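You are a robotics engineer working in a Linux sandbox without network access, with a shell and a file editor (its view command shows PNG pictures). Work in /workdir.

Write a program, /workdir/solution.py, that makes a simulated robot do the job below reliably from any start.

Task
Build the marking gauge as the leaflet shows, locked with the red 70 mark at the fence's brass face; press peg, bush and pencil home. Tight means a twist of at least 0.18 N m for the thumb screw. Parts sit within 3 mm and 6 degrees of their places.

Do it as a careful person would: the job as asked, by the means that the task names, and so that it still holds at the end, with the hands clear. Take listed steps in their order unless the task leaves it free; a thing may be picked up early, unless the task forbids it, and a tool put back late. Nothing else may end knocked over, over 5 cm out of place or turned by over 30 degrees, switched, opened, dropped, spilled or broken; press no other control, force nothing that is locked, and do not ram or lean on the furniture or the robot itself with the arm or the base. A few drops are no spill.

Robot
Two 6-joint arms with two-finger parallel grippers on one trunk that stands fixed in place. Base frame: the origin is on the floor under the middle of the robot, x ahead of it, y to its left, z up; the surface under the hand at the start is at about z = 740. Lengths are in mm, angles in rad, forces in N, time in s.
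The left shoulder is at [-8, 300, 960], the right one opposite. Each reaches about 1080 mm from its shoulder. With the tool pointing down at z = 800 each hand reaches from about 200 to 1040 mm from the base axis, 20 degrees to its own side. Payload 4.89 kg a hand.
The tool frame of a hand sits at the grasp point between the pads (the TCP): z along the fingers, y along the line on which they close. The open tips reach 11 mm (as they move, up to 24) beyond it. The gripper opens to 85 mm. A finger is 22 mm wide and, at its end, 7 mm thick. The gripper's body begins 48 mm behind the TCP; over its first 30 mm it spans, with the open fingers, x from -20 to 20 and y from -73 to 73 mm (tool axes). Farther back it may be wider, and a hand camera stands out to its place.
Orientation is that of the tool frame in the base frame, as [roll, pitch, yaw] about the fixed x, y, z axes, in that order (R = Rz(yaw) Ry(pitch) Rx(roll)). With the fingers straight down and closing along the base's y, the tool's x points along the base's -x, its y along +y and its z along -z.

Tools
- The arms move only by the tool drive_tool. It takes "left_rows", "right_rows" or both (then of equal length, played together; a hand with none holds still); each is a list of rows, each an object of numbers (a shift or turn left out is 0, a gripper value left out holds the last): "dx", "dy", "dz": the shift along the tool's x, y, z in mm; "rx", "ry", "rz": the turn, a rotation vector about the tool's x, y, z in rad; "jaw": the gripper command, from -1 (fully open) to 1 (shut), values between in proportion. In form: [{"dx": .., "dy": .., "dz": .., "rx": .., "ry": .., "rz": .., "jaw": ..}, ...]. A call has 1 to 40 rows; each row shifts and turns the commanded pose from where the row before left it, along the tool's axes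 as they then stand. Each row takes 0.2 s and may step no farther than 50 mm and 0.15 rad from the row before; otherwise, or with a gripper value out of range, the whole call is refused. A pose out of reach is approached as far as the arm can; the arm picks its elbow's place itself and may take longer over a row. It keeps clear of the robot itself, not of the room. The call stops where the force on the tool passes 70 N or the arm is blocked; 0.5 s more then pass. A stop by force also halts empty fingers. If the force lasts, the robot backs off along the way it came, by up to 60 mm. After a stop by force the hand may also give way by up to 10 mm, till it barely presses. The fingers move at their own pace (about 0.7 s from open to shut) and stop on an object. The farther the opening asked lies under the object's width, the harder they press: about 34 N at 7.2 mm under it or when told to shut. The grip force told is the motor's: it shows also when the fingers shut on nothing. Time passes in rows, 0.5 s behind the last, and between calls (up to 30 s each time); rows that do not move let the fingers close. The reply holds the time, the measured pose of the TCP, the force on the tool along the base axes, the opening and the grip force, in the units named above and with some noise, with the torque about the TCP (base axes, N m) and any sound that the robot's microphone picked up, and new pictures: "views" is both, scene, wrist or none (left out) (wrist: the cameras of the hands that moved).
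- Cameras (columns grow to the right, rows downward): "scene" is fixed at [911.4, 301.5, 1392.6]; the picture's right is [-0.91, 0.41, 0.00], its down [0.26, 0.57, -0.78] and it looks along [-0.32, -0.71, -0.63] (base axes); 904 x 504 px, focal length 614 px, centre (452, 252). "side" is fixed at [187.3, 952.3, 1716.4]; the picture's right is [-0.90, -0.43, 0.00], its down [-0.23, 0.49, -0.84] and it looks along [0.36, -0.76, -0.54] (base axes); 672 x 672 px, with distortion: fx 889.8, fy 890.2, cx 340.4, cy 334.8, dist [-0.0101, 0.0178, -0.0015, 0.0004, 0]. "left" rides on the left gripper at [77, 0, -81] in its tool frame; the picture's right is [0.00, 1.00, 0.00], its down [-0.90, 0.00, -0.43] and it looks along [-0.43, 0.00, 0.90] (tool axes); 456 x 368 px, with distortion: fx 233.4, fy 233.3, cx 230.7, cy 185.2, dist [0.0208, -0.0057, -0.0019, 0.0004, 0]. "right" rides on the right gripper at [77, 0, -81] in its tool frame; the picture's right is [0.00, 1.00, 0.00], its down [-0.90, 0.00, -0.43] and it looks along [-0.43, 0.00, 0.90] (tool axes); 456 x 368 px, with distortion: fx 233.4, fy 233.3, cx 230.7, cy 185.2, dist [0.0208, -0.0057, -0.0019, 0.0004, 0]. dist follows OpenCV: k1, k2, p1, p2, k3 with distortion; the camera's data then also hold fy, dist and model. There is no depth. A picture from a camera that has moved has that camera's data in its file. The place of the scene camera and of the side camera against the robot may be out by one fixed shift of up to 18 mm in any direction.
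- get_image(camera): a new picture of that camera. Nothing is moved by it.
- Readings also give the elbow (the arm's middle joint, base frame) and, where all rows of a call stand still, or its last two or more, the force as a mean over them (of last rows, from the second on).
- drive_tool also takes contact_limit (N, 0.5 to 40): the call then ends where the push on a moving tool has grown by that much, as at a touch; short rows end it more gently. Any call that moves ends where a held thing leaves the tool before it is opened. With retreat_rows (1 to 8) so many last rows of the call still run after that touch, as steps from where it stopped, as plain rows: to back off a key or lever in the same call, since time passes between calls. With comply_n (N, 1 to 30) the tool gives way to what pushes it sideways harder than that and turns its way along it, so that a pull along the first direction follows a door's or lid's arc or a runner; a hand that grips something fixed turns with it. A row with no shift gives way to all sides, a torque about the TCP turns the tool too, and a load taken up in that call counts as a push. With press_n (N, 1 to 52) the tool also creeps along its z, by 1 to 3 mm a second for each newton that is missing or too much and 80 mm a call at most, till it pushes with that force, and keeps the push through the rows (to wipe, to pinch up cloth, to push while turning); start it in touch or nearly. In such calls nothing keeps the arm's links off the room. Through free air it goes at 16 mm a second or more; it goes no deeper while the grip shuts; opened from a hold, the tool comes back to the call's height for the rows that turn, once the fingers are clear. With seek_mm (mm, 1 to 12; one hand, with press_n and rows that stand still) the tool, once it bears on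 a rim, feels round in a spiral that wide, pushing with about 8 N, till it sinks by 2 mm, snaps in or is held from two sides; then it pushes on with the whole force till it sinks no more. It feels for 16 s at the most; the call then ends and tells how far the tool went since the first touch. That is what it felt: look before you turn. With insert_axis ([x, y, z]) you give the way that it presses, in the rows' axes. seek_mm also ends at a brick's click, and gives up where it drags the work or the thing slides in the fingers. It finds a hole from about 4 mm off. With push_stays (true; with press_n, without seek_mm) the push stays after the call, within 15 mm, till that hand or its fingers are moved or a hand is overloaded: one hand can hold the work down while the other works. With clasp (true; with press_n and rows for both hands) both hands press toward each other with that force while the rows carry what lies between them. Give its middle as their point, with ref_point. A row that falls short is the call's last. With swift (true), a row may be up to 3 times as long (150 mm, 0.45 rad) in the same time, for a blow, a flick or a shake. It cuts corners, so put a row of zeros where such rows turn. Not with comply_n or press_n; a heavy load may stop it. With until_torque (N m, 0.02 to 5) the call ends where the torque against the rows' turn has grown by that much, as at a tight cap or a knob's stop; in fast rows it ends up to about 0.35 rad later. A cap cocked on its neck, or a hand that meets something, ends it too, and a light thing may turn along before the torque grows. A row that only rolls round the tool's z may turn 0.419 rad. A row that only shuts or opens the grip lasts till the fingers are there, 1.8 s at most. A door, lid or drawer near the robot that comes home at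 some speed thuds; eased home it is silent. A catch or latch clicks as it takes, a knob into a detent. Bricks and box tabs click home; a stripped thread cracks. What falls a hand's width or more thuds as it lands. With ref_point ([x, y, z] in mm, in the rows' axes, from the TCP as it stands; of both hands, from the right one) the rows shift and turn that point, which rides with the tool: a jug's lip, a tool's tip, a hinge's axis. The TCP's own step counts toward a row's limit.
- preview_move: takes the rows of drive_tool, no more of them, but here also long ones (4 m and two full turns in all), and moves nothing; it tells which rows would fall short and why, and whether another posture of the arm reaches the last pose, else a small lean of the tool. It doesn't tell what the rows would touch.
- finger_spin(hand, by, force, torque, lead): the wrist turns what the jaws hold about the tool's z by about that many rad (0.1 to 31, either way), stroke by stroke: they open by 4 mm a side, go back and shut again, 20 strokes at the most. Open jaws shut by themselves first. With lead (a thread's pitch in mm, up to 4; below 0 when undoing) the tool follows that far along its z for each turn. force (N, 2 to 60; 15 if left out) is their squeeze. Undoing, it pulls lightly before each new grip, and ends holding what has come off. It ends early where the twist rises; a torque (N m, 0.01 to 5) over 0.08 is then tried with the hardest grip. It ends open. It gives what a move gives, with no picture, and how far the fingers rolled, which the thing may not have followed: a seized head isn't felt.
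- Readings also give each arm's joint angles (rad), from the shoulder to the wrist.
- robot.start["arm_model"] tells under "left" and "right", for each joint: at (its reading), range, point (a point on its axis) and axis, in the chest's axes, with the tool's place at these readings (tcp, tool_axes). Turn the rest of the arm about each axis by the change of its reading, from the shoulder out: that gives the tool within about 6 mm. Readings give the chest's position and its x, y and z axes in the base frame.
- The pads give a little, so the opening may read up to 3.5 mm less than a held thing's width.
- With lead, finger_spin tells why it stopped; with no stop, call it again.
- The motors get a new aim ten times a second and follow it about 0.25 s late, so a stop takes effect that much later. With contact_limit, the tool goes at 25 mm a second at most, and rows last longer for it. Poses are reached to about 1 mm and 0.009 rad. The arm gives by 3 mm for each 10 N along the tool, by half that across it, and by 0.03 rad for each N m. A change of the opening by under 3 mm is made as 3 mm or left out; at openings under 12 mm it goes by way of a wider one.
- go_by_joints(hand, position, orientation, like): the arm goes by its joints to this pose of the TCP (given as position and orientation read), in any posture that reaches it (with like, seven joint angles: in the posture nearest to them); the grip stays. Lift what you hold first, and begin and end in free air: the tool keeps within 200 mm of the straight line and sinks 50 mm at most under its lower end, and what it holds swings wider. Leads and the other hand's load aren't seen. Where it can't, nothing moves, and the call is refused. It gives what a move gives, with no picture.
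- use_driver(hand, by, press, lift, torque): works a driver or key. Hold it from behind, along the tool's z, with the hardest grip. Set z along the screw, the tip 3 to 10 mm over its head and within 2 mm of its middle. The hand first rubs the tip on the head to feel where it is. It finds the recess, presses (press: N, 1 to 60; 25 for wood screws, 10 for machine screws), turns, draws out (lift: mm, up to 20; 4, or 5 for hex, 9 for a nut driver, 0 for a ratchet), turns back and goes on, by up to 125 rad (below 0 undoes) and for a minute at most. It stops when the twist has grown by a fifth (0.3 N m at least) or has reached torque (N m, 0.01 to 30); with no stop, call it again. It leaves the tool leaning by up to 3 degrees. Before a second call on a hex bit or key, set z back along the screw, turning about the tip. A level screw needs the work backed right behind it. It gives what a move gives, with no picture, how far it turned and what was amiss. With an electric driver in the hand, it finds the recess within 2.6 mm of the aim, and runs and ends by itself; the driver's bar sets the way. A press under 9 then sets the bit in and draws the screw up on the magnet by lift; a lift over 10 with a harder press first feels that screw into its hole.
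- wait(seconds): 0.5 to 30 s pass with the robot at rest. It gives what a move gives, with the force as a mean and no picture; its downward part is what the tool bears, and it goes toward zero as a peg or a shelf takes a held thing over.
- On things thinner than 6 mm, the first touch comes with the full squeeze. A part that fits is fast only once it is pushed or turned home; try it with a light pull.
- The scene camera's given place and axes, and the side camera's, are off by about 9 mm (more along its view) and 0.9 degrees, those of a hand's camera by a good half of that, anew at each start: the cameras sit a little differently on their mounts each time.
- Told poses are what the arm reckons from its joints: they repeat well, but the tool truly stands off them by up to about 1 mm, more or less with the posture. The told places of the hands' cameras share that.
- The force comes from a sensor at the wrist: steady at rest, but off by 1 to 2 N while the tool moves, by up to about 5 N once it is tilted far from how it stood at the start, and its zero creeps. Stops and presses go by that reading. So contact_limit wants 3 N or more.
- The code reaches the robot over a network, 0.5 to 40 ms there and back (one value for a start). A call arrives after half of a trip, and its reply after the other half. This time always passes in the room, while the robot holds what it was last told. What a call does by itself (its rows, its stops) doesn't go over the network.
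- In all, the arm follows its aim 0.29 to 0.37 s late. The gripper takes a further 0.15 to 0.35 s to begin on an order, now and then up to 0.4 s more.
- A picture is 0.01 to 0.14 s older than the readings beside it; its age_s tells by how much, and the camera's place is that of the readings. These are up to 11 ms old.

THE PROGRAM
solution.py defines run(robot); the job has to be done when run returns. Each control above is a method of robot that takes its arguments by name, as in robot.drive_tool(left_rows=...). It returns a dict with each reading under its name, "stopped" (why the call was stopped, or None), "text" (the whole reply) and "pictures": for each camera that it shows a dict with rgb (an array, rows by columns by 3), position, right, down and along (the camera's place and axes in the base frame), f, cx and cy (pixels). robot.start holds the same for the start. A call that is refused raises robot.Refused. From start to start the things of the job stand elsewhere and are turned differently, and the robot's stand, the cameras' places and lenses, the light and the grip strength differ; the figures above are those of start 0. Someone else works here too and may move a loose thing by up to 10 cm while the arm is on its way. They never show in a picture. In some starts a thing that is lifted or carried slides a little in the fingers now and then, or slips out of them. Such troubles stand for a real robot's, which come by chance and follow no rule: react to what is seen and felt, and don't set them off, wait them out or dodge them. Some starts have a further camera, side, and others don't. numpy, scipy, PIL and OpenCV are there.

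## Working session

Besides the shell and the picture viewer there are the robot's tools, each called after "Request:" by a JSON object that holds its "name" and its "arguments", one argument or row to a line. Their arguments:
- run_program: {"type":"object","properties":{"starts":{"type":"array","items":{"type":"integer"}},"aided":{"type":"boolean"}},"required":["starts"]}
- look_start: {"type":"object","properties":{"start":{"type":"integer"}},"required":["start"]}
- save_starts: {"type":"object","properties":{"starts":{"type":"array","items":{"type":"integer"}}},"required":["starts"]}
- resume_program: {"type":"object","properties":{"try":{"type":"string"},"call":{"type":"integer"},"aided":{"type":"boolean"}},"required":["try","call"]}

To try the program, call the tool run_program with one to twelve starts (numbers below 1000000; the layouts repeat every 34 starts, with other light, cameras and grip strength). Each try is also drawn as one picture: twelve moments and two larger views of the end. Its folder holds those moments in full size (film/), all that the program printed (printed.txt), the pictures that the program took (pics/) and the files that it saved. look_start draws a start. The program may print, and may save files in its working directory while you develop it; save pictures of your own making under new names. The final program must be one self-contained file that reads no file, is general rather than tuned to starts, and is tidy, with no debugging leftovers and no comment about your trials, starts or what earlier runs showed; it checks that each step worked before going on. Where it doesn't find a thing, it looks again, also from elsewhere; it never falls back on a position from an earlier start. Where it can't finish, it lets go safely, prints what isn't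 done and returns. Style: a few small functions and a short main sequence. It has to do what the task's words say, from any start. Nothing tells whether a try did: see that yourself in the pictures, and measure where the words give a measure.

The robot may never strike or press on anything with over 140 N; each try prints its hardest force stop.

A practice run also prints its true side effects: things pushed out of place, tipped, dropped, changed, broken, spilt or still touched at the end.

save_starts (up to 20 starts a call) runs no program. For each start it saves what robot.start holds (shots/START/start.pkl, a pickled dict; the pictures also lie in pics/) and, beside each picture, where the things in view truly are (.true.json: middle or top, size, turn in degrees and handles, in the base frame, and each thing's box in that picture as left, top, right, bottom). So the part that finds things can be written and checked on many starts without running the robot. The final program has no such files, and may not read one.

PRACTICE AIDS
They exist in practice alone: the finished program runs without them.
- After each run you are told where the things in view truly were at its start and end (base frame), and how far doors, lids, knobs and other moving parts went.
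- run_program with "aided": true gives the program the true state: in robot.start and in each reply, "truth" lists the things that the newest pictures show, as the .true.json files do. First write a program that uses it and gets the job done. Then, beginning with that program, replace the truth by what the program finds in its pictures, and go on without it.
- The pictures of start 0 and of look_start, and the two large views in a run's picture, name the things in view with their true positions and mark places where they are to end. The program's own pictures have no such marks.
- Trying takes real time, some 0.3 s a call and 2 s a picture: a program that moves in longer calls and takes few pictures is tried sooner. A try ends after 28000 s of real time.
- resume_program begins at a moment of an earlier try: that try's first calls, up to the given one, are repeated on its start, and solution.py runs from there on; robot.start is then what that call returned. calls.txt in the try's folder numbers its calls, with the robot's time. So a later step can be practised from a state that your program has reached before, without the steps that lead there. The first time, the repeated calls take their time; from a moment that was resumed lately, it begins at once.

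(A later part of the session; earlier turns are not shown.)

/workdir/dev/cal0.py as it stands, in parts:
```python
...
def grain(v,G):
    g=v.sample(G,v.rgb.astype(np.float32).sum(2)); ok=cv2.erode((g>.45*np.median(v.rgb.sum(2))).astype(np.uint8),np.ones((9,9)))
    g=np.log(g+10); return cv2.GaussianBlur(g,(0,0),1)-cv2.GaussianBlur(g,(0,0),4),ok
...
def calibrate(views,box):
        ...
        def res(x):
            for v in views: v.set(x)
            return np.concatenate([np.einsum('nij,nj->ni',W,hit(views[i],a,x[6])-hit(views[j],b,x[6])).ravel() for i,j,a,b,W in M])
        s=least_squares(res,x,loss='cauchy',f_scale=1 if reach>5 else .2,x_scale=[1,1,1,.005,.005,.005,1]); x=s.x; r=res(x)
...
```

View /tmp/a.png

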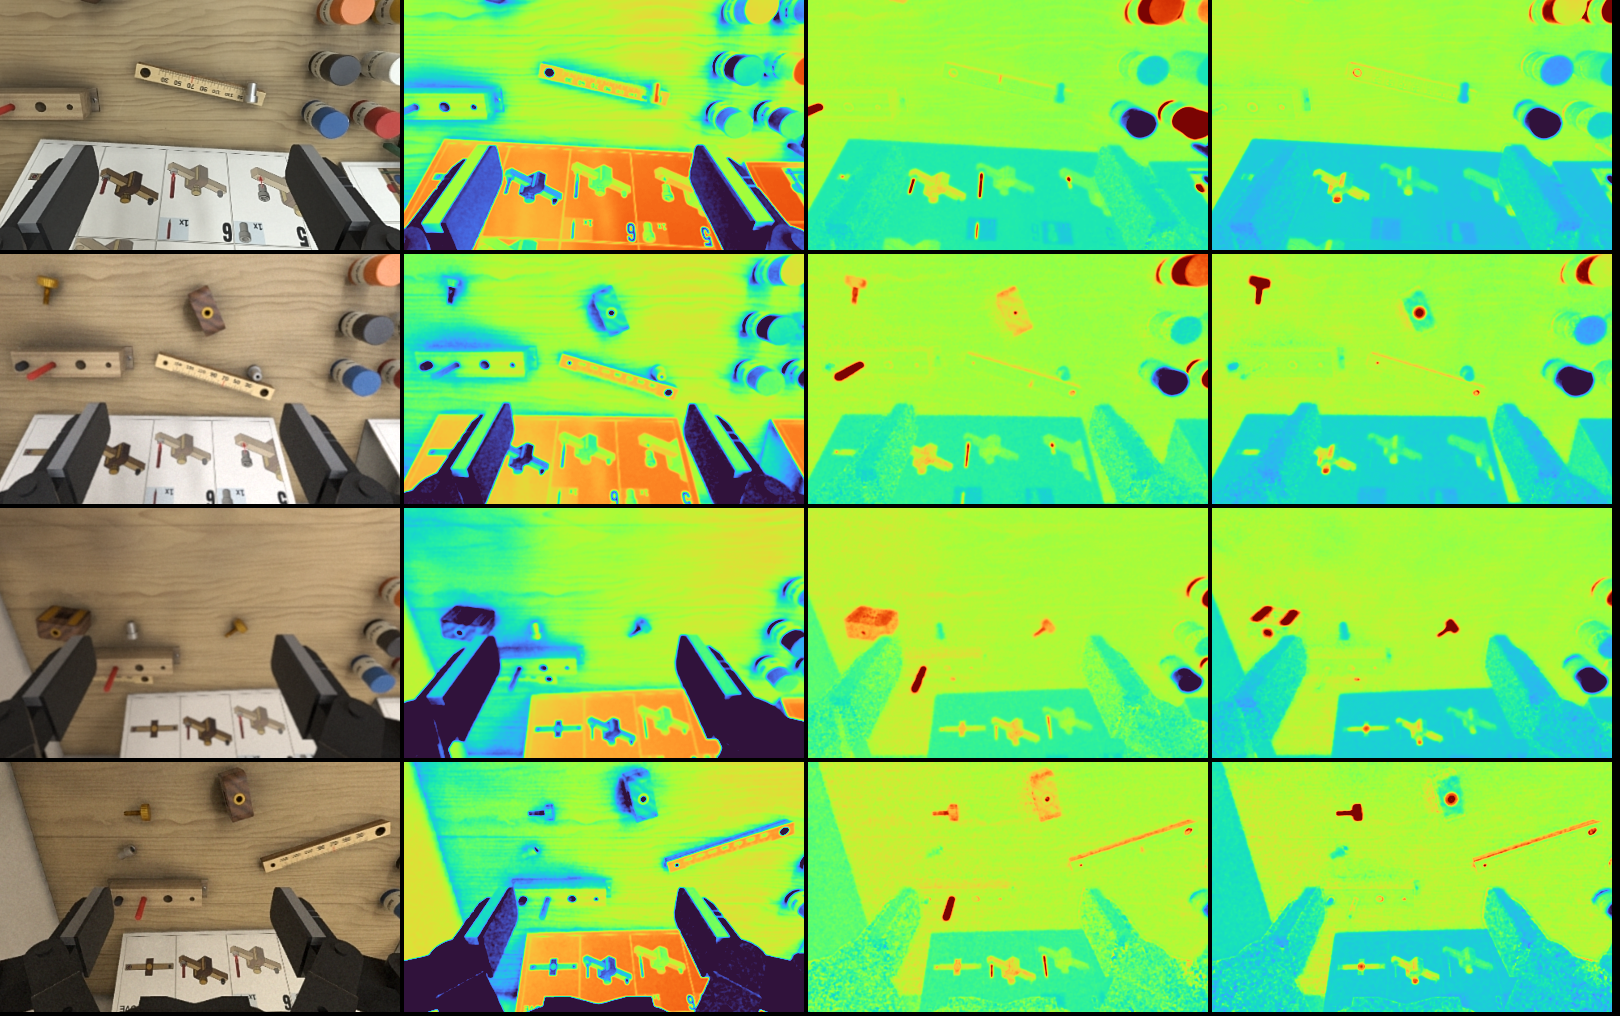

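```bash
mkdir -p /workdir/src; cd /workdir; cat > src/a_geometry.py <<'E'
"""Builds the marking gauge: fence, beam, thumb screw, stop peg, bush and pencil.

Lengths are in mm. Poses are 4 x 4 matrices in the robot's base frame. Everything is found with
the hand cameras, which are first calibrated on the grain of the bench.
"""
import itertools

import cv2
import numpy as np
from scipy.optimize import least_squares
from scipy.spatial.transform import Rotation

X, Y, Z = np.eye(3)
DEG = np.pi / 180


class Trouble(Exception):
    """A step did not work; the state has to be looked at anew."""


# ---------------------------------------------------------------- geometry

def frame(place=(0, 0, 0), turn=(0, 0, 0)):
    """A pose from a place and a rotation vector or matrix."""
    pose, turn = np.eye(4), np.asarray(turn, float)
    pose[:3, :3] = turn if turn.ndim == 2 else cv2.Rodrigues(turn)[0]
    pose[:3, 3] = place
    return pose


def inv(pose):
    return np.linalg.inv(pose)


def carry(pose, points):
    return np.asarray(points, float) @ pose[:3, :3].T + pose[:3, 3]


def unit(vector):
    return vector / max(np.linalg.norm(vector), 1e-9)


def rotvec(matrix):
    return Rotation.from_matrix(matrix[:3, :3]).as_rotvec()


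def angle(a, b):
    return float(np.arccos(np.clip(unit(a) @ unit(b), -1, 1)))


def heading(vector):
    return float(np.arctan2(vector[1], vector[0]))


def shifted(pose, by):
    return frame(by) @ pose


def turned(pose, turn, about):
    """The pose turned by a rotation vector about a point."""
    return frame(about, turn) @ frame(-np.asarray(about, float)) @ pose


def swing(a, b):
    """The shortest turn that takes direction a to b."""
    return unit(np.cross(a, b)) * angle(a, b)


def down(place=(0, 0, 0), yaw=0, pitch=0):
    """A tool pose that closes level. At yaw 0 its camera is on the robot's side; with a positive
    pitch the fingers point away from the camera's side."""
    return frame(place, Z * yaw) @ frame(turn=Y * (np.pi - pitch))


def box(xs, ys, zs):
    return np.array(list(itertools.product(xs, ys, zs)), float)


def rod(radius, zs, x=0, y=0):
    around = np.linspace(0, 2 * np.pi, 24, endpoint=False)
    return np.array([(x + radius * np.cos(a), y + radius * np.sin(a), z) for z in zs for a in around])


# ---------------------------------------------------------------- the parts

class Shape:
    """solids: convex bodies. marks: (outline, colour, side it is seen from or None).
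    seed: (colour, point, area in mm2) of the patch by which it is first spotted.
    grips: (point, closing axis or None for any radial one, width)."""

    def __init__(self, solids, marks, seed, grips=()):
        self.solids, self.marks, self.seed, self.grips = solids, marks, seed, grips
        self.points = np.vstack(solids)
        self.round = len(solids[0]) > 8


def turned_shape(rods, colour, grips, marks=()):
    """A round part: z runs from its tip to its head, and its origin is where it seats."""
    solids = [rod(radius, zs) for radius, zs in rods]
    area = sum(2 * radius * (zs[1] - zs[0]) for radius, zs in rods)
    middle = sum(radius * (zs[1] ** 2 - zs[0] ** 2) for radius, zs in rods) / area
    marks = [(solid, colour, None) for solid in solids] + list(marks)
    return Shape(solids, marks, (colour, Z * middle, area), grips)


HOLES = {'peg': 0, 'pencil': 42.5, 'bush': 85, 'screw': 127.5}   # along the holder
HOLDER_HEIGHT = 34
BEAM_HOLE, MARK, FACE = 85, 15, 15   # along the beam from its middle; brass face from the fence's
BEAM_TOP, FENCE_TOP = 9.5, 28        # above their middles

SHAPES = {
    'fence': Shape(
        [box((-15, 15), (-32.5, 32.5), (-28, 28))],
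        [(np.vstack([box((-15, 15), (-32.5, 32.5), (-27, 19)), box((-15, 15), (-30, 30), (-28, 25)),
                     box((-15, 15), (-24, 24), (28,))]), 'walnut', None),
         (rod(7.3, (28,)), 'brass', Z), (rod(4.1, (28,)), 'dark', Z),
         (box((15,), (15, 27), (-25, 22)), 'brass', X), (box((15,), (-27, -15), (-25, 22)), 'brass', X)],
        ('walnut', (0, 0, 0), 2800),
        [((0, 0, 10), Y, 65), ((0, 0, 19), X, 30), ((0, 20, 10), X, 30), ((0, -20, 10), X, 30)]),
    'beam': Shape(
        [box((-100, 100), (-11, 11), (-BEAM_TOP, BEAM_TOP))],
        [(box((-100, 100), (-11, 11), (BEAM_TOP,)), 'pale', Z),
         (rod(7.5, (BEAM_TOP,), BEAM_HOLE), 'dark', Z), (rod(4, (BEAM_TOP,), -BEAM_HOLE), 'dark', Z)],
        ('pale', (0, 0, BEAM_TOP), 3800),
        [((x, 0, 0), Y, 22) for x in (0, 30, -30, 60, -60, 85, -85)]),
    'holder': Shape(
        [box((-20, 20), (-18, 145), (-HOLDER_HEIGHT, 0))],
        [(box((-20, 20), (-18, 145), (0,)), 'pale', Z),
         (rod(8, (0,), 0, HOLES['bush']), 'dark', Z), (rod(4.4, (0,), 0, HOLES['screw']), 'dark', Z)],
        ('dark', (0, HOLES['bush'], 0), 200)),
    'screw': turned_shape([(13, (0, 12)), (3.7, (-28, 0))], 'brass',
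                          [((0, 0, 6), None, 26), ((0, 0, -8), Z, 40)]),
    'bush': turned_shape([(10.3, (0, 11)), (7.5, (-18, 0))], 'steel',
                         [((0, 0, 5.5), None, 21), ((0, 0, -3.5), Z, 29)]),
    'peg': turned_shape([(7, (0, 15)), (4, (-14, 0))], 'black', [((0, 0, 8), None, 14)]),
    'pencil': turned_shape([(5, (-24, 54))], 'red', [((0, 0, 42), None, 10), ((0, 0, 20), None, 10)]),
}
E
cat > src/b_vision.py <<'E'


# ---------------------------------------------------------------- seeing

class View:
    """A picture of a hand camera, with its colours taken relative to the bench's."""

    def __init__(self, picture, tcp, mount, wood=None, hands=()):
        axes = np.array([picture['right'], picture['down'], picture['along']]).T
        self.told = frame(tcp, Rotation.from_matrix(axes).as_matrix())
        self.pose = self.told @ mount
        self.lens = np.array([[picture['f'], 0, picture['cx'] - .5],
                              [0, picture.get('fy', picture['f']), picture['cy'] - .5], [0, 0, 1]])
        self.dist = np.array(picture.get('dist', np.zeros(5)), float)
        self.log = np.log(cv2.GaussianBlur(picture['rgb'].astype(np.float32), (0, 0), .6) + 8)
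        self.wood = np.median(self.log[:240], axis=(0, 1)) if wood is None else wood
        self.colours = colour_maps(self.log - self.wood.astype(np.float32))
        self.free = np.ones(self.log.shape[:2], np.float32)
        for ball in hands:
            depth = (ball[:3] - self.pose[:3, 3]) @ self.pose[:3, 2]
            if depth > ball[3] + 10:
                cv2.circle(self.free, self.project(ball[:3]).round().astype(int).tolist(),
                           int(1.1 * picture['f'] * ball[3] / depth + 1), 0, -1)

    def project(self, points):
        local = (np.asarray(points, float) - self.pose[:3, 3]) @ self.pose[:3, :3]
        x, y = (np.clip(local[..., i] / np.maximum(local[..., 2], 1), -2, 2) for i in (0, 1))
        k1, k2, p1, p2, k3 = self.dist
        r = x * x + y * y
        grow = 1 + r * (k1 + r * (k2 + r * k3))
        bent = np.stack([x * grow + 2 * p1 * x * y + p2 * (r + 2 * x * x),
                         y * grow + 2 * p2 * x * y + p1 * (r + 2 * y * y)], -1)
        return bent * np.diag(self.lens)[:2] + self.lens[:2, 2]

    def rays(self, pixels):
        flat = cv2.undistortPoints(np.reshape(pixels, (-1, 1, 2)).astype(float), self.lens, self.dist)
        return np.c_[flat[:, 0], np.ones(len(flat))]


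def colour_maps(log):
    """For each colour a map that rises by about 1 from the bench to that colour."""
    light, red, yellow = log.mean(2), log[..., 0] - log[..., 1], log[..., 1] - log[..., 2]
    grey = np.clip(-(red + yellow) / .28, 0, 1)
    return {'walnut': np.clip(red / .12, 0, 1), 'brass': np.clip(yellow / .6, 0, 1),
            'red': np.clip((red - np.maximum(yellow, 0) / 2) / .55, 0, 1), 'steel': grey,
            'black': np.clip((-light - .2) / .6 + grey * .3, 0, 1.2),
            'dark': -light / .6, 'pale': light / .3, 'foreign': np.hypot(red / .1, yellow / .13)}


def sample(image, pixels):
    pixels = np.asarray(pixels, np.float32).reshape(len(pixels), -1, 2)
    return cv2.remap(image, pixels[..., 0], pixels[..., 1], cv2.INTER_LINEAR)


def on_level(camera, rays, z):
    """Where rays of a camera meet the level plane at height z."""
    along = rays @ camera[:3, :3].T
    return camera[:3, 3] + along * ((z - camera[2, 3]) / along[:, 2:])


def level_grid(xs, ys, z, step=1):
    x, y = np.meshgrid(np.arange(*xs, step), np.arange(*ys, step), indexing='ij')
    return np.stack([x, y, np.full(x.shape, z)], -1)


def grain_matches(a, b, grid, reach, half=20):
    """Patches of the bench that two views both show: their rays in each, and weights."""
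    maps, seen = [], np.ones(grid.shape[:2], bool)
    for view in (a, b):
        pixels = view.project(grid)
        light = sample(view.colours['pale'], pixels)
        maps.append(cv2.GaussianBlur(light, (0, 0), 1) - cv2.GaussianBlur(light, (0, 0), 4))
        seen &= cv2.erode(sample(view.free, pixels), np.ones((9, 9))) > .5
    found, edge = [], half + reach
    for i, j in itertools.product(*(range(edge, n - edge, 30) for n in seen.shape)):
        patch = np.s_[i - half:i + half + 1, j - half:j + half + 1]
        if not seen[patch].all():
            continue
        likeness = cv2.matchTemplate(maps[1][i - edge:i + edge + 1, j - edge:j + edge + 1],
                                     maps[0][patch], cv2.TM_CCOEFF_NORMED)
        u, v = np.unravel_index(likeness.argmax(), likeness.shape)
        if likeness[u, v] < .7 or min(u, v) == 0 or max(u, v) == 2 * reach:
            continue
        s = likeness[u - 1:u + 2, v - 1:v + 2].astype(float)
        twist = (s[0, 2] + s[2, 0] - s[0, 0] - s[2, 2]) / 4
        sharp = np.array([[2 * s[1, 1] - s[0, 1] - s[2, 1], twist], [twist, 2 * s[1, 1] - s[1, 0] - s[1, 2]]])
        if np.linalg.eigvalsh(sharp)[0] > 1e-3:
            peak = np.linalg.solve(2 * sharp, [s[2, 1] - s[0, 1], s[1, 2] - s[1, 0]]) + (u, v) - reach
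            found.append((grid[i, j], grid[i, j] + (*peak, 0), np.linalg.cholesky(5 * sharp).T))
    if found:
        here, there, weights = map(np.array, zip(*found))
        return a, a.rays(a.project(here)), b, b.rays(b.project(there)), weights


def fit_mount(views, mount, xs, ys, top):
    """The camera's mount and the bench's height at which all views agree about the grain."""
    def misses(guess):
        mount, top = frame(guess[:3], guess[3:6]), guess[6]
        return np.concatenate([
            np.einsum('nij,nj->ni', weights, (on_level(a.told @ mount, from_a, top)
                                              - on_level(b.told @ mount, from_b, top))[:, :2]).ravel()
            for a, from_a, b, from_b, weights in pairs])

    guess = np.r_[mount[:3, 3], rotvec(mount), top]
    for reach, slack in ((18, 1), (6, .3), (3, .2)):
        grid = level_grid(xs, ys, guess[6])
        pairs = [pair for a, b in itertools.combinations(views, 2) if (pair := grain_matches(a, b, grid, reach))]
        if len(pairs) < len(views):
            raise Trouble('too little of the bench is seen to calibrate a camera')
        guess = least_squares(misses, guess, loss='cauchy', f_scale=slack, x_scale=[1] * 3 + [.005] * 3 + [1]).x
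        for view in views:
            view.pose = view.told @ frame(guess[:3], guess[3:6])
    if np.median(np.abs(misses(guess))) > .4:
        raise Trouble('the views of the bench do not agree')
    return frame(guess[:3], guess[3:6]), guess[6]


def hull(pixels):
    """The corners' numbers, and the sides' lengths and outward normals."""
    order = cv2.convexHull(pixels.astype(np.float32), returnPoints=False).ravel()
    sides = np.roll(pixels[order], -1, 0) - pixels[order]
    lengths = np.maximum(np.hypot(*sides.T), 1e-6)
    return order, lengths, sides[:, ::-1] * (1, -1) / lengths[:, None]


def within(pixels, corners, margin):
    order, _, normals = hull(corners)
    return (pixels @ normals.T - (corners[order] * normals).sum(1)).max(1) < margin


def outlines(shape, pose, view, covers=()):
    """The marks' visible edges: colour, points in the part's frame, pixels and normals."""
    marks = [(points, colour, side, view.project(carry(pose, points))) for points, colour, side in shape.marks
             if side is None or unit(carry(inv(pose), view.pose[:3, 3]) - points.mean(0)) @ side > .2]
    for points, colour, side, corners in marks:
        order, lengths, normals = hull(corners)
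        ends = np.cumsum(lengths)
        count = int(np.clip(ends[-1] / 3, 12, 90))
        along = (np.arange(count) + .5) * ends[-1] / count
        index = np.searchsorted(ends, along)
        back = ((ends[index] - along) / lengths[index])[:, None]
        spots = points[order[index]] * back + points[np.roll(order, -1)[index]] * (1 - back)
        pixels, normals = view.project(carry(pose, spots)), normals[index]
        keep = np.minimum(*(sample(view.free, pixels + normals * out)[:, 0] for out in (0, 2))) > .9
        hiding = [other[3] for other in marks if side is None and other[2] is None and other[0] is not points]
        for other in hiding + [view.project(cover) for cover in covers]:
            keep &= ~within(pixels, other, 1.5)
        if keep.any():
            yield colour, spots[keep], pixels[keep], normals[keep]


def likeness(shape, pose, views, covers=()):
    """From 0 to 1: how much of the part's outline the views show at this pose."""
    total, weight = 0, 1
    for view in views:
        for colour, _, pixels, normals in outlines(shape, pose, view, covers):
            inner, outer = (sample(view.colours[colour], pixels + normals * out) for out in (-1.8, 1.8))
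            total += np.clip((inner - outer) / .5, -.3, 1).mean() * len(pixels) ** .5
            weight += len(pixels) ** .5
    return total / weight


def fit(shape, pose, views, slack, axes=np.eye(4), reaches=(6, 4, 3, 2, 2), covers=()):
    """Moves the pose till its edges lie on those in the views. slack: how far it is likely to be
    off along (mm) and about (degrees) the given axes."""
    slack, axes = np.multiply(slack, [1] * 3 + [DEG] * 3), axes[:3, :3]
    moved = np.zeros(6)
    for reach in reaches:
        normal, pull = np.diag(slack ** -2.), -moved / slack ** 2
        steps = np.arange(-reach, reach + .1, .5)
        for view in views:
            for colour, spots, pixels, normals in outlines(shape, pose, view, covers):
                line = pixels[:, None] + normals[:, None] * steps[:, None]
                fall = (sample(view.colours[colour], line - normals[:, None] * .75)
                        - sample(view.colours[colour], line + normals[:, None] * .75))
                fall = np.maximum(fall, 0) * (sample(view.free, line) > .9) + 1e-6
                best = (np.minimum(fall, .6) + .1 * fall) * np.exp(-.5 * (steps / reach) ** 2)
                near = fall ** 3 * (np.abs(steps - steps[best.argmax(1), None]) < 1.6)
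                miss = (near * steps).sum(1) / near.sum(1)
                weight = np.minimum(fall.max(1) / .3, 1) ** 2 / (1 + (miss / (.35 * reach)) ** 2)
                points = carry(pose, spots)
                ways = [*axes.T, *(np.cross(axis, points - pose[:3, 3]) for axis in axes.T)]
                slope = np.array([((view.project(points + way * 1e-3) - pixels) * normals).sum(1) * 1e3
                                  for way in ways])
                normal += slope * weight @ slope.T
                pull += slope * weight @ miss
        step = np.linalg.solve(normal, pull)
        moved += step
        pose = shifted(turned(pose, axes @ step[3:], pose[:3, 3]), axes @ step[:3])
    return pose


ON_BENCH = (10, 10, .02, .02, .02, 20)
LOOSE = (8, 8, 5, 10, 10, 20)


def stances(name):
    """The ways in which a part can rest: how it is turned, before any turn about the vertical."""
    if name in ('holder', 'beam'):
        return [frame()]
    if name == 'fence':
        return [frame()]
    lean = {'bush': 80, 'peg': 78}.get(name, 90)
    ends = [frame(turn=Y * np.pi), frame()] if name in ('bush', 'screw') else []
    return [frame(turn=Y * lean * DEG)] + ends


def resting(name, pose, top):
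    """The pose raised or lowered till the part touches the bench."""
    return shifted(pose, Z * (top - carry(pose, SHAPES[name].points)[:, 2].min()))


def patches(name, view, top):
    """Rays to patches that have the part's colour and about its size, with the way they stretch."""
    colour, _, area = SHAPES[name].seed
    strength = view.colours[colour] * view.free
    if colour in ('pale', 'dark'):
        strength = cv2.morphologyEx(view.colours[colour], cv2.MORPH_TOPHAT, np.ones((35, 35))) * view.free
    for level in (.6, 1.1) if colour in ('pale', 'dark') else (.55,):
        mask = cv2.morphologyEx((strength > level).astype(np.uint8), cv2.MORPH_CLOSE, np.ones((3, 3)))
        count, labels, stats, middles = cv2.connectedComponentsWithStats(mask)
        for i in range(1, count):
            if stats[i, 4] < 12:
                continue
            ray = view.rays(middles[i])
            depth = (on_level(view.pose, ray, top + 15)[0] - view.pose[:3, 3]) @ view.pose[:3, 2]
            if depth > 0 and .25 < stats[i, 4] * (depth / view.lens[0, 0]) ** 2 / area < 3:
                spread = on_level(view.pose, view.rays(np.argwhere(labels == i)[:, ::-1]), top + 15)
                yield ray, heading(np.linalg.eigh(np.cov(spread[:, :2].T))[1][:, 1])


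def search(name, views, top, allowed=lambda place: True):
    """The pose that explains the views best, and its likeness."""
    shape, tried = SHAPES[name], []
    turns = np.linspace(0, 2 * np.pi, {'beam': 2, 'holder': 36}.get(name, 8), endpoint=False)
    for view in views:
        for ray, stretch in patches(name, view, top):
            guesses = []
            for stance, turn in itertools.product(stances(name), turns):
                pose = resting(name, frame(turn=Z * (stretch + turn)) @ stance, top)
                spot = carry(pose, shape.seed[1])
                pose = shifted(pose, on_level(view.pose, ray, spot[2])[0] - spot)
                if allowed(pose[:3, 3]) and (turn == 0 or not shape.round or abs(pose[2, 2]) < .9):
                    if name != 'holder':
                        pose = fit(shape, pose, [view], ON_BENCH, reaches=(6, 4))
                    guesses.append((likeness(shape, pose, [view]), pose))
            tried += sorted(guesses, key=lambda guess: -guess[0])[:3]
    best = None, 0
    for _, pose in sorted(tried, key=lambda guess: -guess[0])[:12]:
        pose = fit(shape, pose, views, LOOSE if shape.round else ON_BENCH, reaches=(10, 7, 5, 4, 3, 2))
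        best = max(best, (pose, likeness(shape, pose, views)), key=lambda found: found[1])
    return best
E
cat > src/c_arm.py <<'E'


# ---------------------------------------------------------------- the arms

def tip(gap):
    """How far the fingertips reach beyond the TCP."""
    return np.sqrt(55.5 ** 2 - (gap / 2 - 6.3) ** 2) - 31.4


def balls(xs, ys, zs, radius):
    points = box(xs, ys, zs)
    return np.c_[points, np.full(len(points), radius)]


def hand_balls(gap):
    """The hand as balls (x, y, z, radius) in the tool frame."""
    inner, end = gap / 2, tip(gap)
    knuckle, joint = np.array([inner + 19, end - 53]), np.array([51 + gap * .1, -62 - gap * .25])
    finger = np.vstack([
        balls(np.linspace(-7.5, 7.5, 4), [inner + 3.5], end - np.linspace(3.5, 36, 7), 3.7),
        balls(np.linspace(-5, 5, 3), [inner + 7], end - np.linspace(11, 41, 6), 5.7),
        balls((-9, 0, 9), [inner + 6], [end - 49], 8), balls((-9, 9), [inner * .6 + 7], [end * .6 - 60], 10),
        *(balls((-8, 8), [y], [z], 12) for y, z in np.linspace(knuckle, joint, 4))])
    return np.vstack([finger, finger * (1, -1, 1, 1), balls([0], (-18, 0, 18), (-66, -80), 20),
                      balls([0], [0], np.arange(-112, -245, -26), 43), balls([-42], (-8, 8), (-88, -108), 17),
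                      balls([80], [0], [-94], 22), balls([52], [0], [-108], 12)])
E
cat > dev/common.py <<'E'
import pickle,sys,time,glob,json
exec(''.join(open(f).read() for f in sorted(glob.glob('/workdir/src/*.py'))))
from PIL import Image,ImageDraw
np.set_printoptions(precision=1,suppress=True,linewidth=160)
def desc(name,T):
    if T is None: return 'None'
    s=SHAPES[name]; mid=(s.points.min(0)+s.points.max(0))/2 if name!='holder' else np.zeros(3)
    yaw=heading(-T[:3,2]) if s.round else heading(T[:3,0])
    return f'{carry(T,mid)} yaw {yaw/DEG:.1f} tilt {angle(T[:3,2],Z)/DEG:.1f}'
def overlay(view,rgb,items,scale=3,crop=None):
    im=Image.fromarray((255*(rgb/255.)**.75).astype(np.uint8)).resize((rgb.shape[1]*scale,rgb.shape[0]*scale),Image.BICUBIC); d=ImageDraw.Draw(im); al=[]
    for name,T in items:
        for c,_,px,n in outlines(SHAPES[name],T,view):
            for u,v in (px+.5)*scale: d.rectangle((u-.6,v-.6,u+.6,v+.6),fill=(0,255,255)); al.append((u,v))
    if crop and al:
        al=np.array(al); c=(al.min(0)+al.max(0))/2; im=im.crop((int(c[0]-crop/2),int(c[1]-crop/2),int(c[0]+crop/2),int(c[1]+crop/2)))
    return im
def sheet(ims,W=1500,name='/tmp/a.png'):
    x=y=h=0; S=Image.new('RGB',(W,4000))
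    for im in ims:
        if x+im.width>W: x=0;y+=h;h=0
        S.paste(im,(x,y)); x+=im.width+4; h=max(h,im.height+4)
    S.crop((0,0,W,y+h)).save(name)
def truth0(st):
    th={}
    for f in glob.glob(f'/workdir/shots/{st%34}/pics/*.true.json'):
        for t in json.load(open(f))['things']: th[t['name']]=t
    return {k:th[v] for k,v in dict(fence='gauge fence',beam='gauge beam',screw='thumb screw',bush='pencil bush',peg='stop peg',pencil='pencil stub').items()}
E
cat > dev/t1.py <<'E'
exec(open('/workdir/dev/common.py').read())
def load(d):
    log=pickle.load(open(f'/workdir/runs/{d}/log.pkl','rb'))[:25]
    V=[];wood=None
    for l in log:
        T=frame(*l['pose']); hb=hand_balls(l['gap']); hb[:,:3]=carry(T,hb[:,:3])
        v=View(l['pic'],T[:3,3],np.eye(4),wood,hb[:0]); m=frame(carry(inv(v.told),l['pic']['position']))
        V.append(View(l['pic'],T[:3,3],m,wood,hb)); 
    t=time.time(); m,top=fit_mount(V[2:10],m,(330,720),(-500,-60),740); print(d,m[:3,3],rotvec(m)*1000,top,time.time()-t)
    wood=np.median([v.wood for v in V[2:10]],0); V=[]
    for l in log:
        T=frame(*l['pose']); hb=hand_balls(l['gap']); hb[:,:3]=carry(T,hb[:,:3]); V.append(View(l['pic'],T[:3,3],m,wood,hb))
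    return log,V,top
if __name__=='__main__':
  for d in ('004_start1','004_start3','004_start5','004_start8','005_start16'):
    log,V,top=load(d); tr=truth0(int(d.split('start')[1]))
    for n in ('holder','fence','beam','screw','bush'):
        t=time.time(); T,s=search(n,V[:2]+V[3:4],top); x=tr.get(n,tr['peg'])
        print(f'  {n:7s}{s:.2f} {desc(n,T)} | {x["centre"]} {x["yaw"]} {x["tilt"]}  {time.time()-t:.1f}s')
E
python3 dev/t1.py
```

```text
004_start1 [  -2.8  -36.9 -110.4] [-3.9 -6.6  0.6] 739.8566285152493 4.342994213104248
  holder 0.92 [ 736.4 -555.5  773.9] yaw -0.1 tilt 0.0 | [735.0, -553.0, 775.0] -90.0 0  5.1s
  fence  0.94 [ 563.1 -335.8  767.9] yaw -70.4 tilt 0.0 | [563.0, -335.0, 768.0] 110.0 0  1.8s
  beam   0.31 [ 673.8 -686.2  749.4] yaw -179.7 tilt 0.0 | [787.0, -523.0, 749.0] -91.0 0  0.6s
  screw  0.95 [ 662.1 -340.1  751.1] yaw 102.6 tilt 86.9 | [661.0, -339.0, 753.0] 104.0 90  0.7s
  bush   0.73 [916.6 209.9 749.8] yaw -103.1 tilt 80.5 | [602.0, -487.0, 750.0] -71.0 80  0.9s
004_start3 [ -1.5 -35.3 -93.5] [-13.2   7.7   2.5] 739.7014553814098 4.418384790420532
  holder 0.87 [ 735.  -504.7  773.7] yaw -0.3 tilt 0.0 | [735.0, -503.0, 775.0] -90.0 0  5.2s
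  fence  0.97 [ 560.9 -317.4  767.7] yaw -145.4 tilt 0.0 | [561.0, -317.0, 768.0] -146.0 0  1.5s
  beam   0.70 [ 702.4 -201.1  749.2] yaw 76.6 tilt 0.0 | [707.0, -184.0, 749.0] -103.0 0  0.8s
  screw  0.93 [ 717.3 -587.7  751.8] yaw -76.2 tilt 92.4 | [717.0, -586.0, 753.0] -76.0 90  0.6s
  bush   0.69 [ 720.1 -104.8  758.3] yaw 173.7 tilt 74.7 | [716.0, -110.0, 768.0] 178.0 72  0.7s
004_start5 [  -1.8  -38.6 -105.7] [-4.4 -3.  -2.3] 739.8334654588494 4.564623832702637
  holder 0.87 [ 735.6 -454.7  773.8] yaw 0.0 tilt 0.0 | [735.0, -453.0, 775.0] -90.0 0  4.0s
  fence  0.92 [ 653.5 -180.2  767.8] yaw 114.3 tilt 0.0 | [653.0, -179.0, 768.0] -65.0 0  1.3s
  beam   0.96 [ 762.4 -161.2  749.3] yaw 72.3 tilt 0.0 | [763.0, -161.0, 749.0] 72.0 0  0.8s
  screw  0.95 [ 628.3 -415.   752.4] yaw -13.5 tilt 95.2 | [628.0, -414.0, 753.0] -15.0 90  0.5s
  bush   0.80 [756.7 -96.7 757.1] yaw -130.2 tilt 165.6 | [757.0, -96.0, 754.0] 157.0 180  0.6s
004_start8 [   3.8  -28.3 -101.5] [-7.  -1.2  7.3] 739.9585327049136 4.264165878295898
  holder 0.73 [ 834.7 -505.5  774. ] yaw -0.4 tilt 0.0 | [835.0, -503.0, 775.0] -90.0 0  3.2s
  fence  0.92 [ 746.6 -533.8  768. ] yaw -10.2 tilt 0.0 | [747.0, -534.0, 768.0] 169.0 0  1.3s
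  beam   0.58 [1105.7 -650.   749.5] yaw -18.9 tilt 0.0 | [874.0, -501.0, 749.0] 87.0 0  0.5s
  screw  0.92 [ 772.4 -251.8  752. ] yaw -53.1 tilt 97.6 | [772.0, -250.0, 753.0] -50.0 90  0.7s
  bush   0.80 [ 772.1 -432.4  750. ] yaw -178.1 tilt 77.6 | [771.0, -431.0, 750.0] -175.0 80  0.8s
005_start16 [  -1.5  -28.1 -114.9] [ 1.6  4.8 -2. ] 740.3858636065246 4.3565919399261475
  holder 0.84 [ 785.6 -454.7  774.4] yaw -0.0 tilt 0.0 | [785.0, -453.0, 775.0] -90.0 0  3.4s
  fence  0.93 [ 608.9 -265.2  768.4] yaw -72.1 tilt 0.0 | [609.0, -265.0, 768.0] 108.0 0  1.3s
  beam   0.39 [ 726.9 -192.2  749.9] yaw -69.1 tilt 0.0 | [697.0, -110.0, 749.0] 111.0 0  0.6s
  screw  0.95 [ 639.6 -413.9  752.6] yaw -87.6 tilt 93.7 | [639.0, -413.0, 753.0] -87.0 90  0.6s
  bush   0.80 [912.5 119.9 749.8] yaw 7.3 tilt 80.1 | [709.0, -438.0, 750.0] -57.0 80  0.5s
```

```bash
cd /workdir; cat > /tmp/t.py <<'E'
exec(open('/workdir/dev/t1.py').read().split("if __name__")[0])
log,V,top=load('005_start16')
T,s=search('fence',V[10:14],top); print(desc('fence',T),s)
T=turned(T,Z*np.pi,T[:3,3]) if T[1,0]<0 else T
F=SHAPES['fence']
for i in (0,3,4,10,11,12,13):
    out=[]
    for k in (0,1,2):
        S=Shape(F.solids,[F.marks[k]],F.seed); P=fit(S,T,[V[i]],(10,10,.02,.02,.02,.02))
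        out.append(V[i].project(carry(P,Z*28))-V[i].project(carry(T,Z*28)))
    print(i,np.array(out).round(2).tolist())
ims=[overlay(V[i],log[i]['pic']['rgb'],[('fence',T)],3,480) for i in (10,11,13)]
for n,idx in (('screw',[16,17,18]),('bush',[19,20]),('beam',[14,15]),('holder',[21,22,23])):
    tr=truth0(16); 
    if n=='beam': T0=frame(tr[n]['centre'],Z*tr[n]['yaw']*DEG)
    else: T0,s=search(n,[V[i] for i in idx],top,lambda p:p[0]<860)
    P=fit(SHAPES[n],T0,[V[i] for i in idx],(10,10,10,.02,.02,20) if n in('beam','holder') else LOOSE); print(n,desc(n,P),likeness(SHAPES[n],P,[V[i] for i in idx]),tr.get(n,{}).get('centre'))
    if n in('screw','bush'): ims+=[overlay(V[i],log[i]['pic']['rgb'],[(n,P)],4,290) for i in idx]
    if n=='beam': ims+=[overlay(V[i],log[i]['pic']['rgb'],[(n,P)],3).crop((150,380,1250,680)) for i in idx[:1]]
sheet(ims)
E
python3 /tmp/t.py
```

```text
005_start16 [  -1.5  -28.1 -114.9] [ 1.6  4.8 -2. ] 740.3858636065246 4.433024168014526
[ 609.  -265.2  768.4] yaw 107.9 tilt 0.0 0.9144265
0 [[0.06, -0.09], [-1.12, 1.47], [-0.01, 0.18]]
3 [[-0.04, -0.27], [-0.23, -0.92], [0.13, -0.11]]
4 [[0.2, -0.38], [0.45, -1.19], [0.19, 0.23]]
10 [[-0.02, -0.08], [-0.11, -0.85], [0.21, 0.19]]
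11 [[-0.06, -0.37], [-0.23, -0.34], [-0.03, 0.24]]
12 [[-0.23, -0.05], [0.28, -0.16], [-0.03, 0.28]]
13 [[-0.04, -0.17], [0.59, -0.03], [0.64, 0.14]]
screw [ 639.6 -413.4  752.7] yaw -86.8 tilt 90.4 0.96345377 [639.0, -413.0, 753.0]
bush [ 847.9 -483.6  745.3] yaw -27.0 tilt 63.5 0.6411496 [709.0, -438.0, 750.0]
beam [ 697.4 -110.2  749.1] yaw 110.8 tilt 0.0 0.8896783 [697.0, -110.0, 749.0]
holder [ 785.3 -454.4  776.1] yaw 0.1 tilt 0.0 0.8345171 None
```

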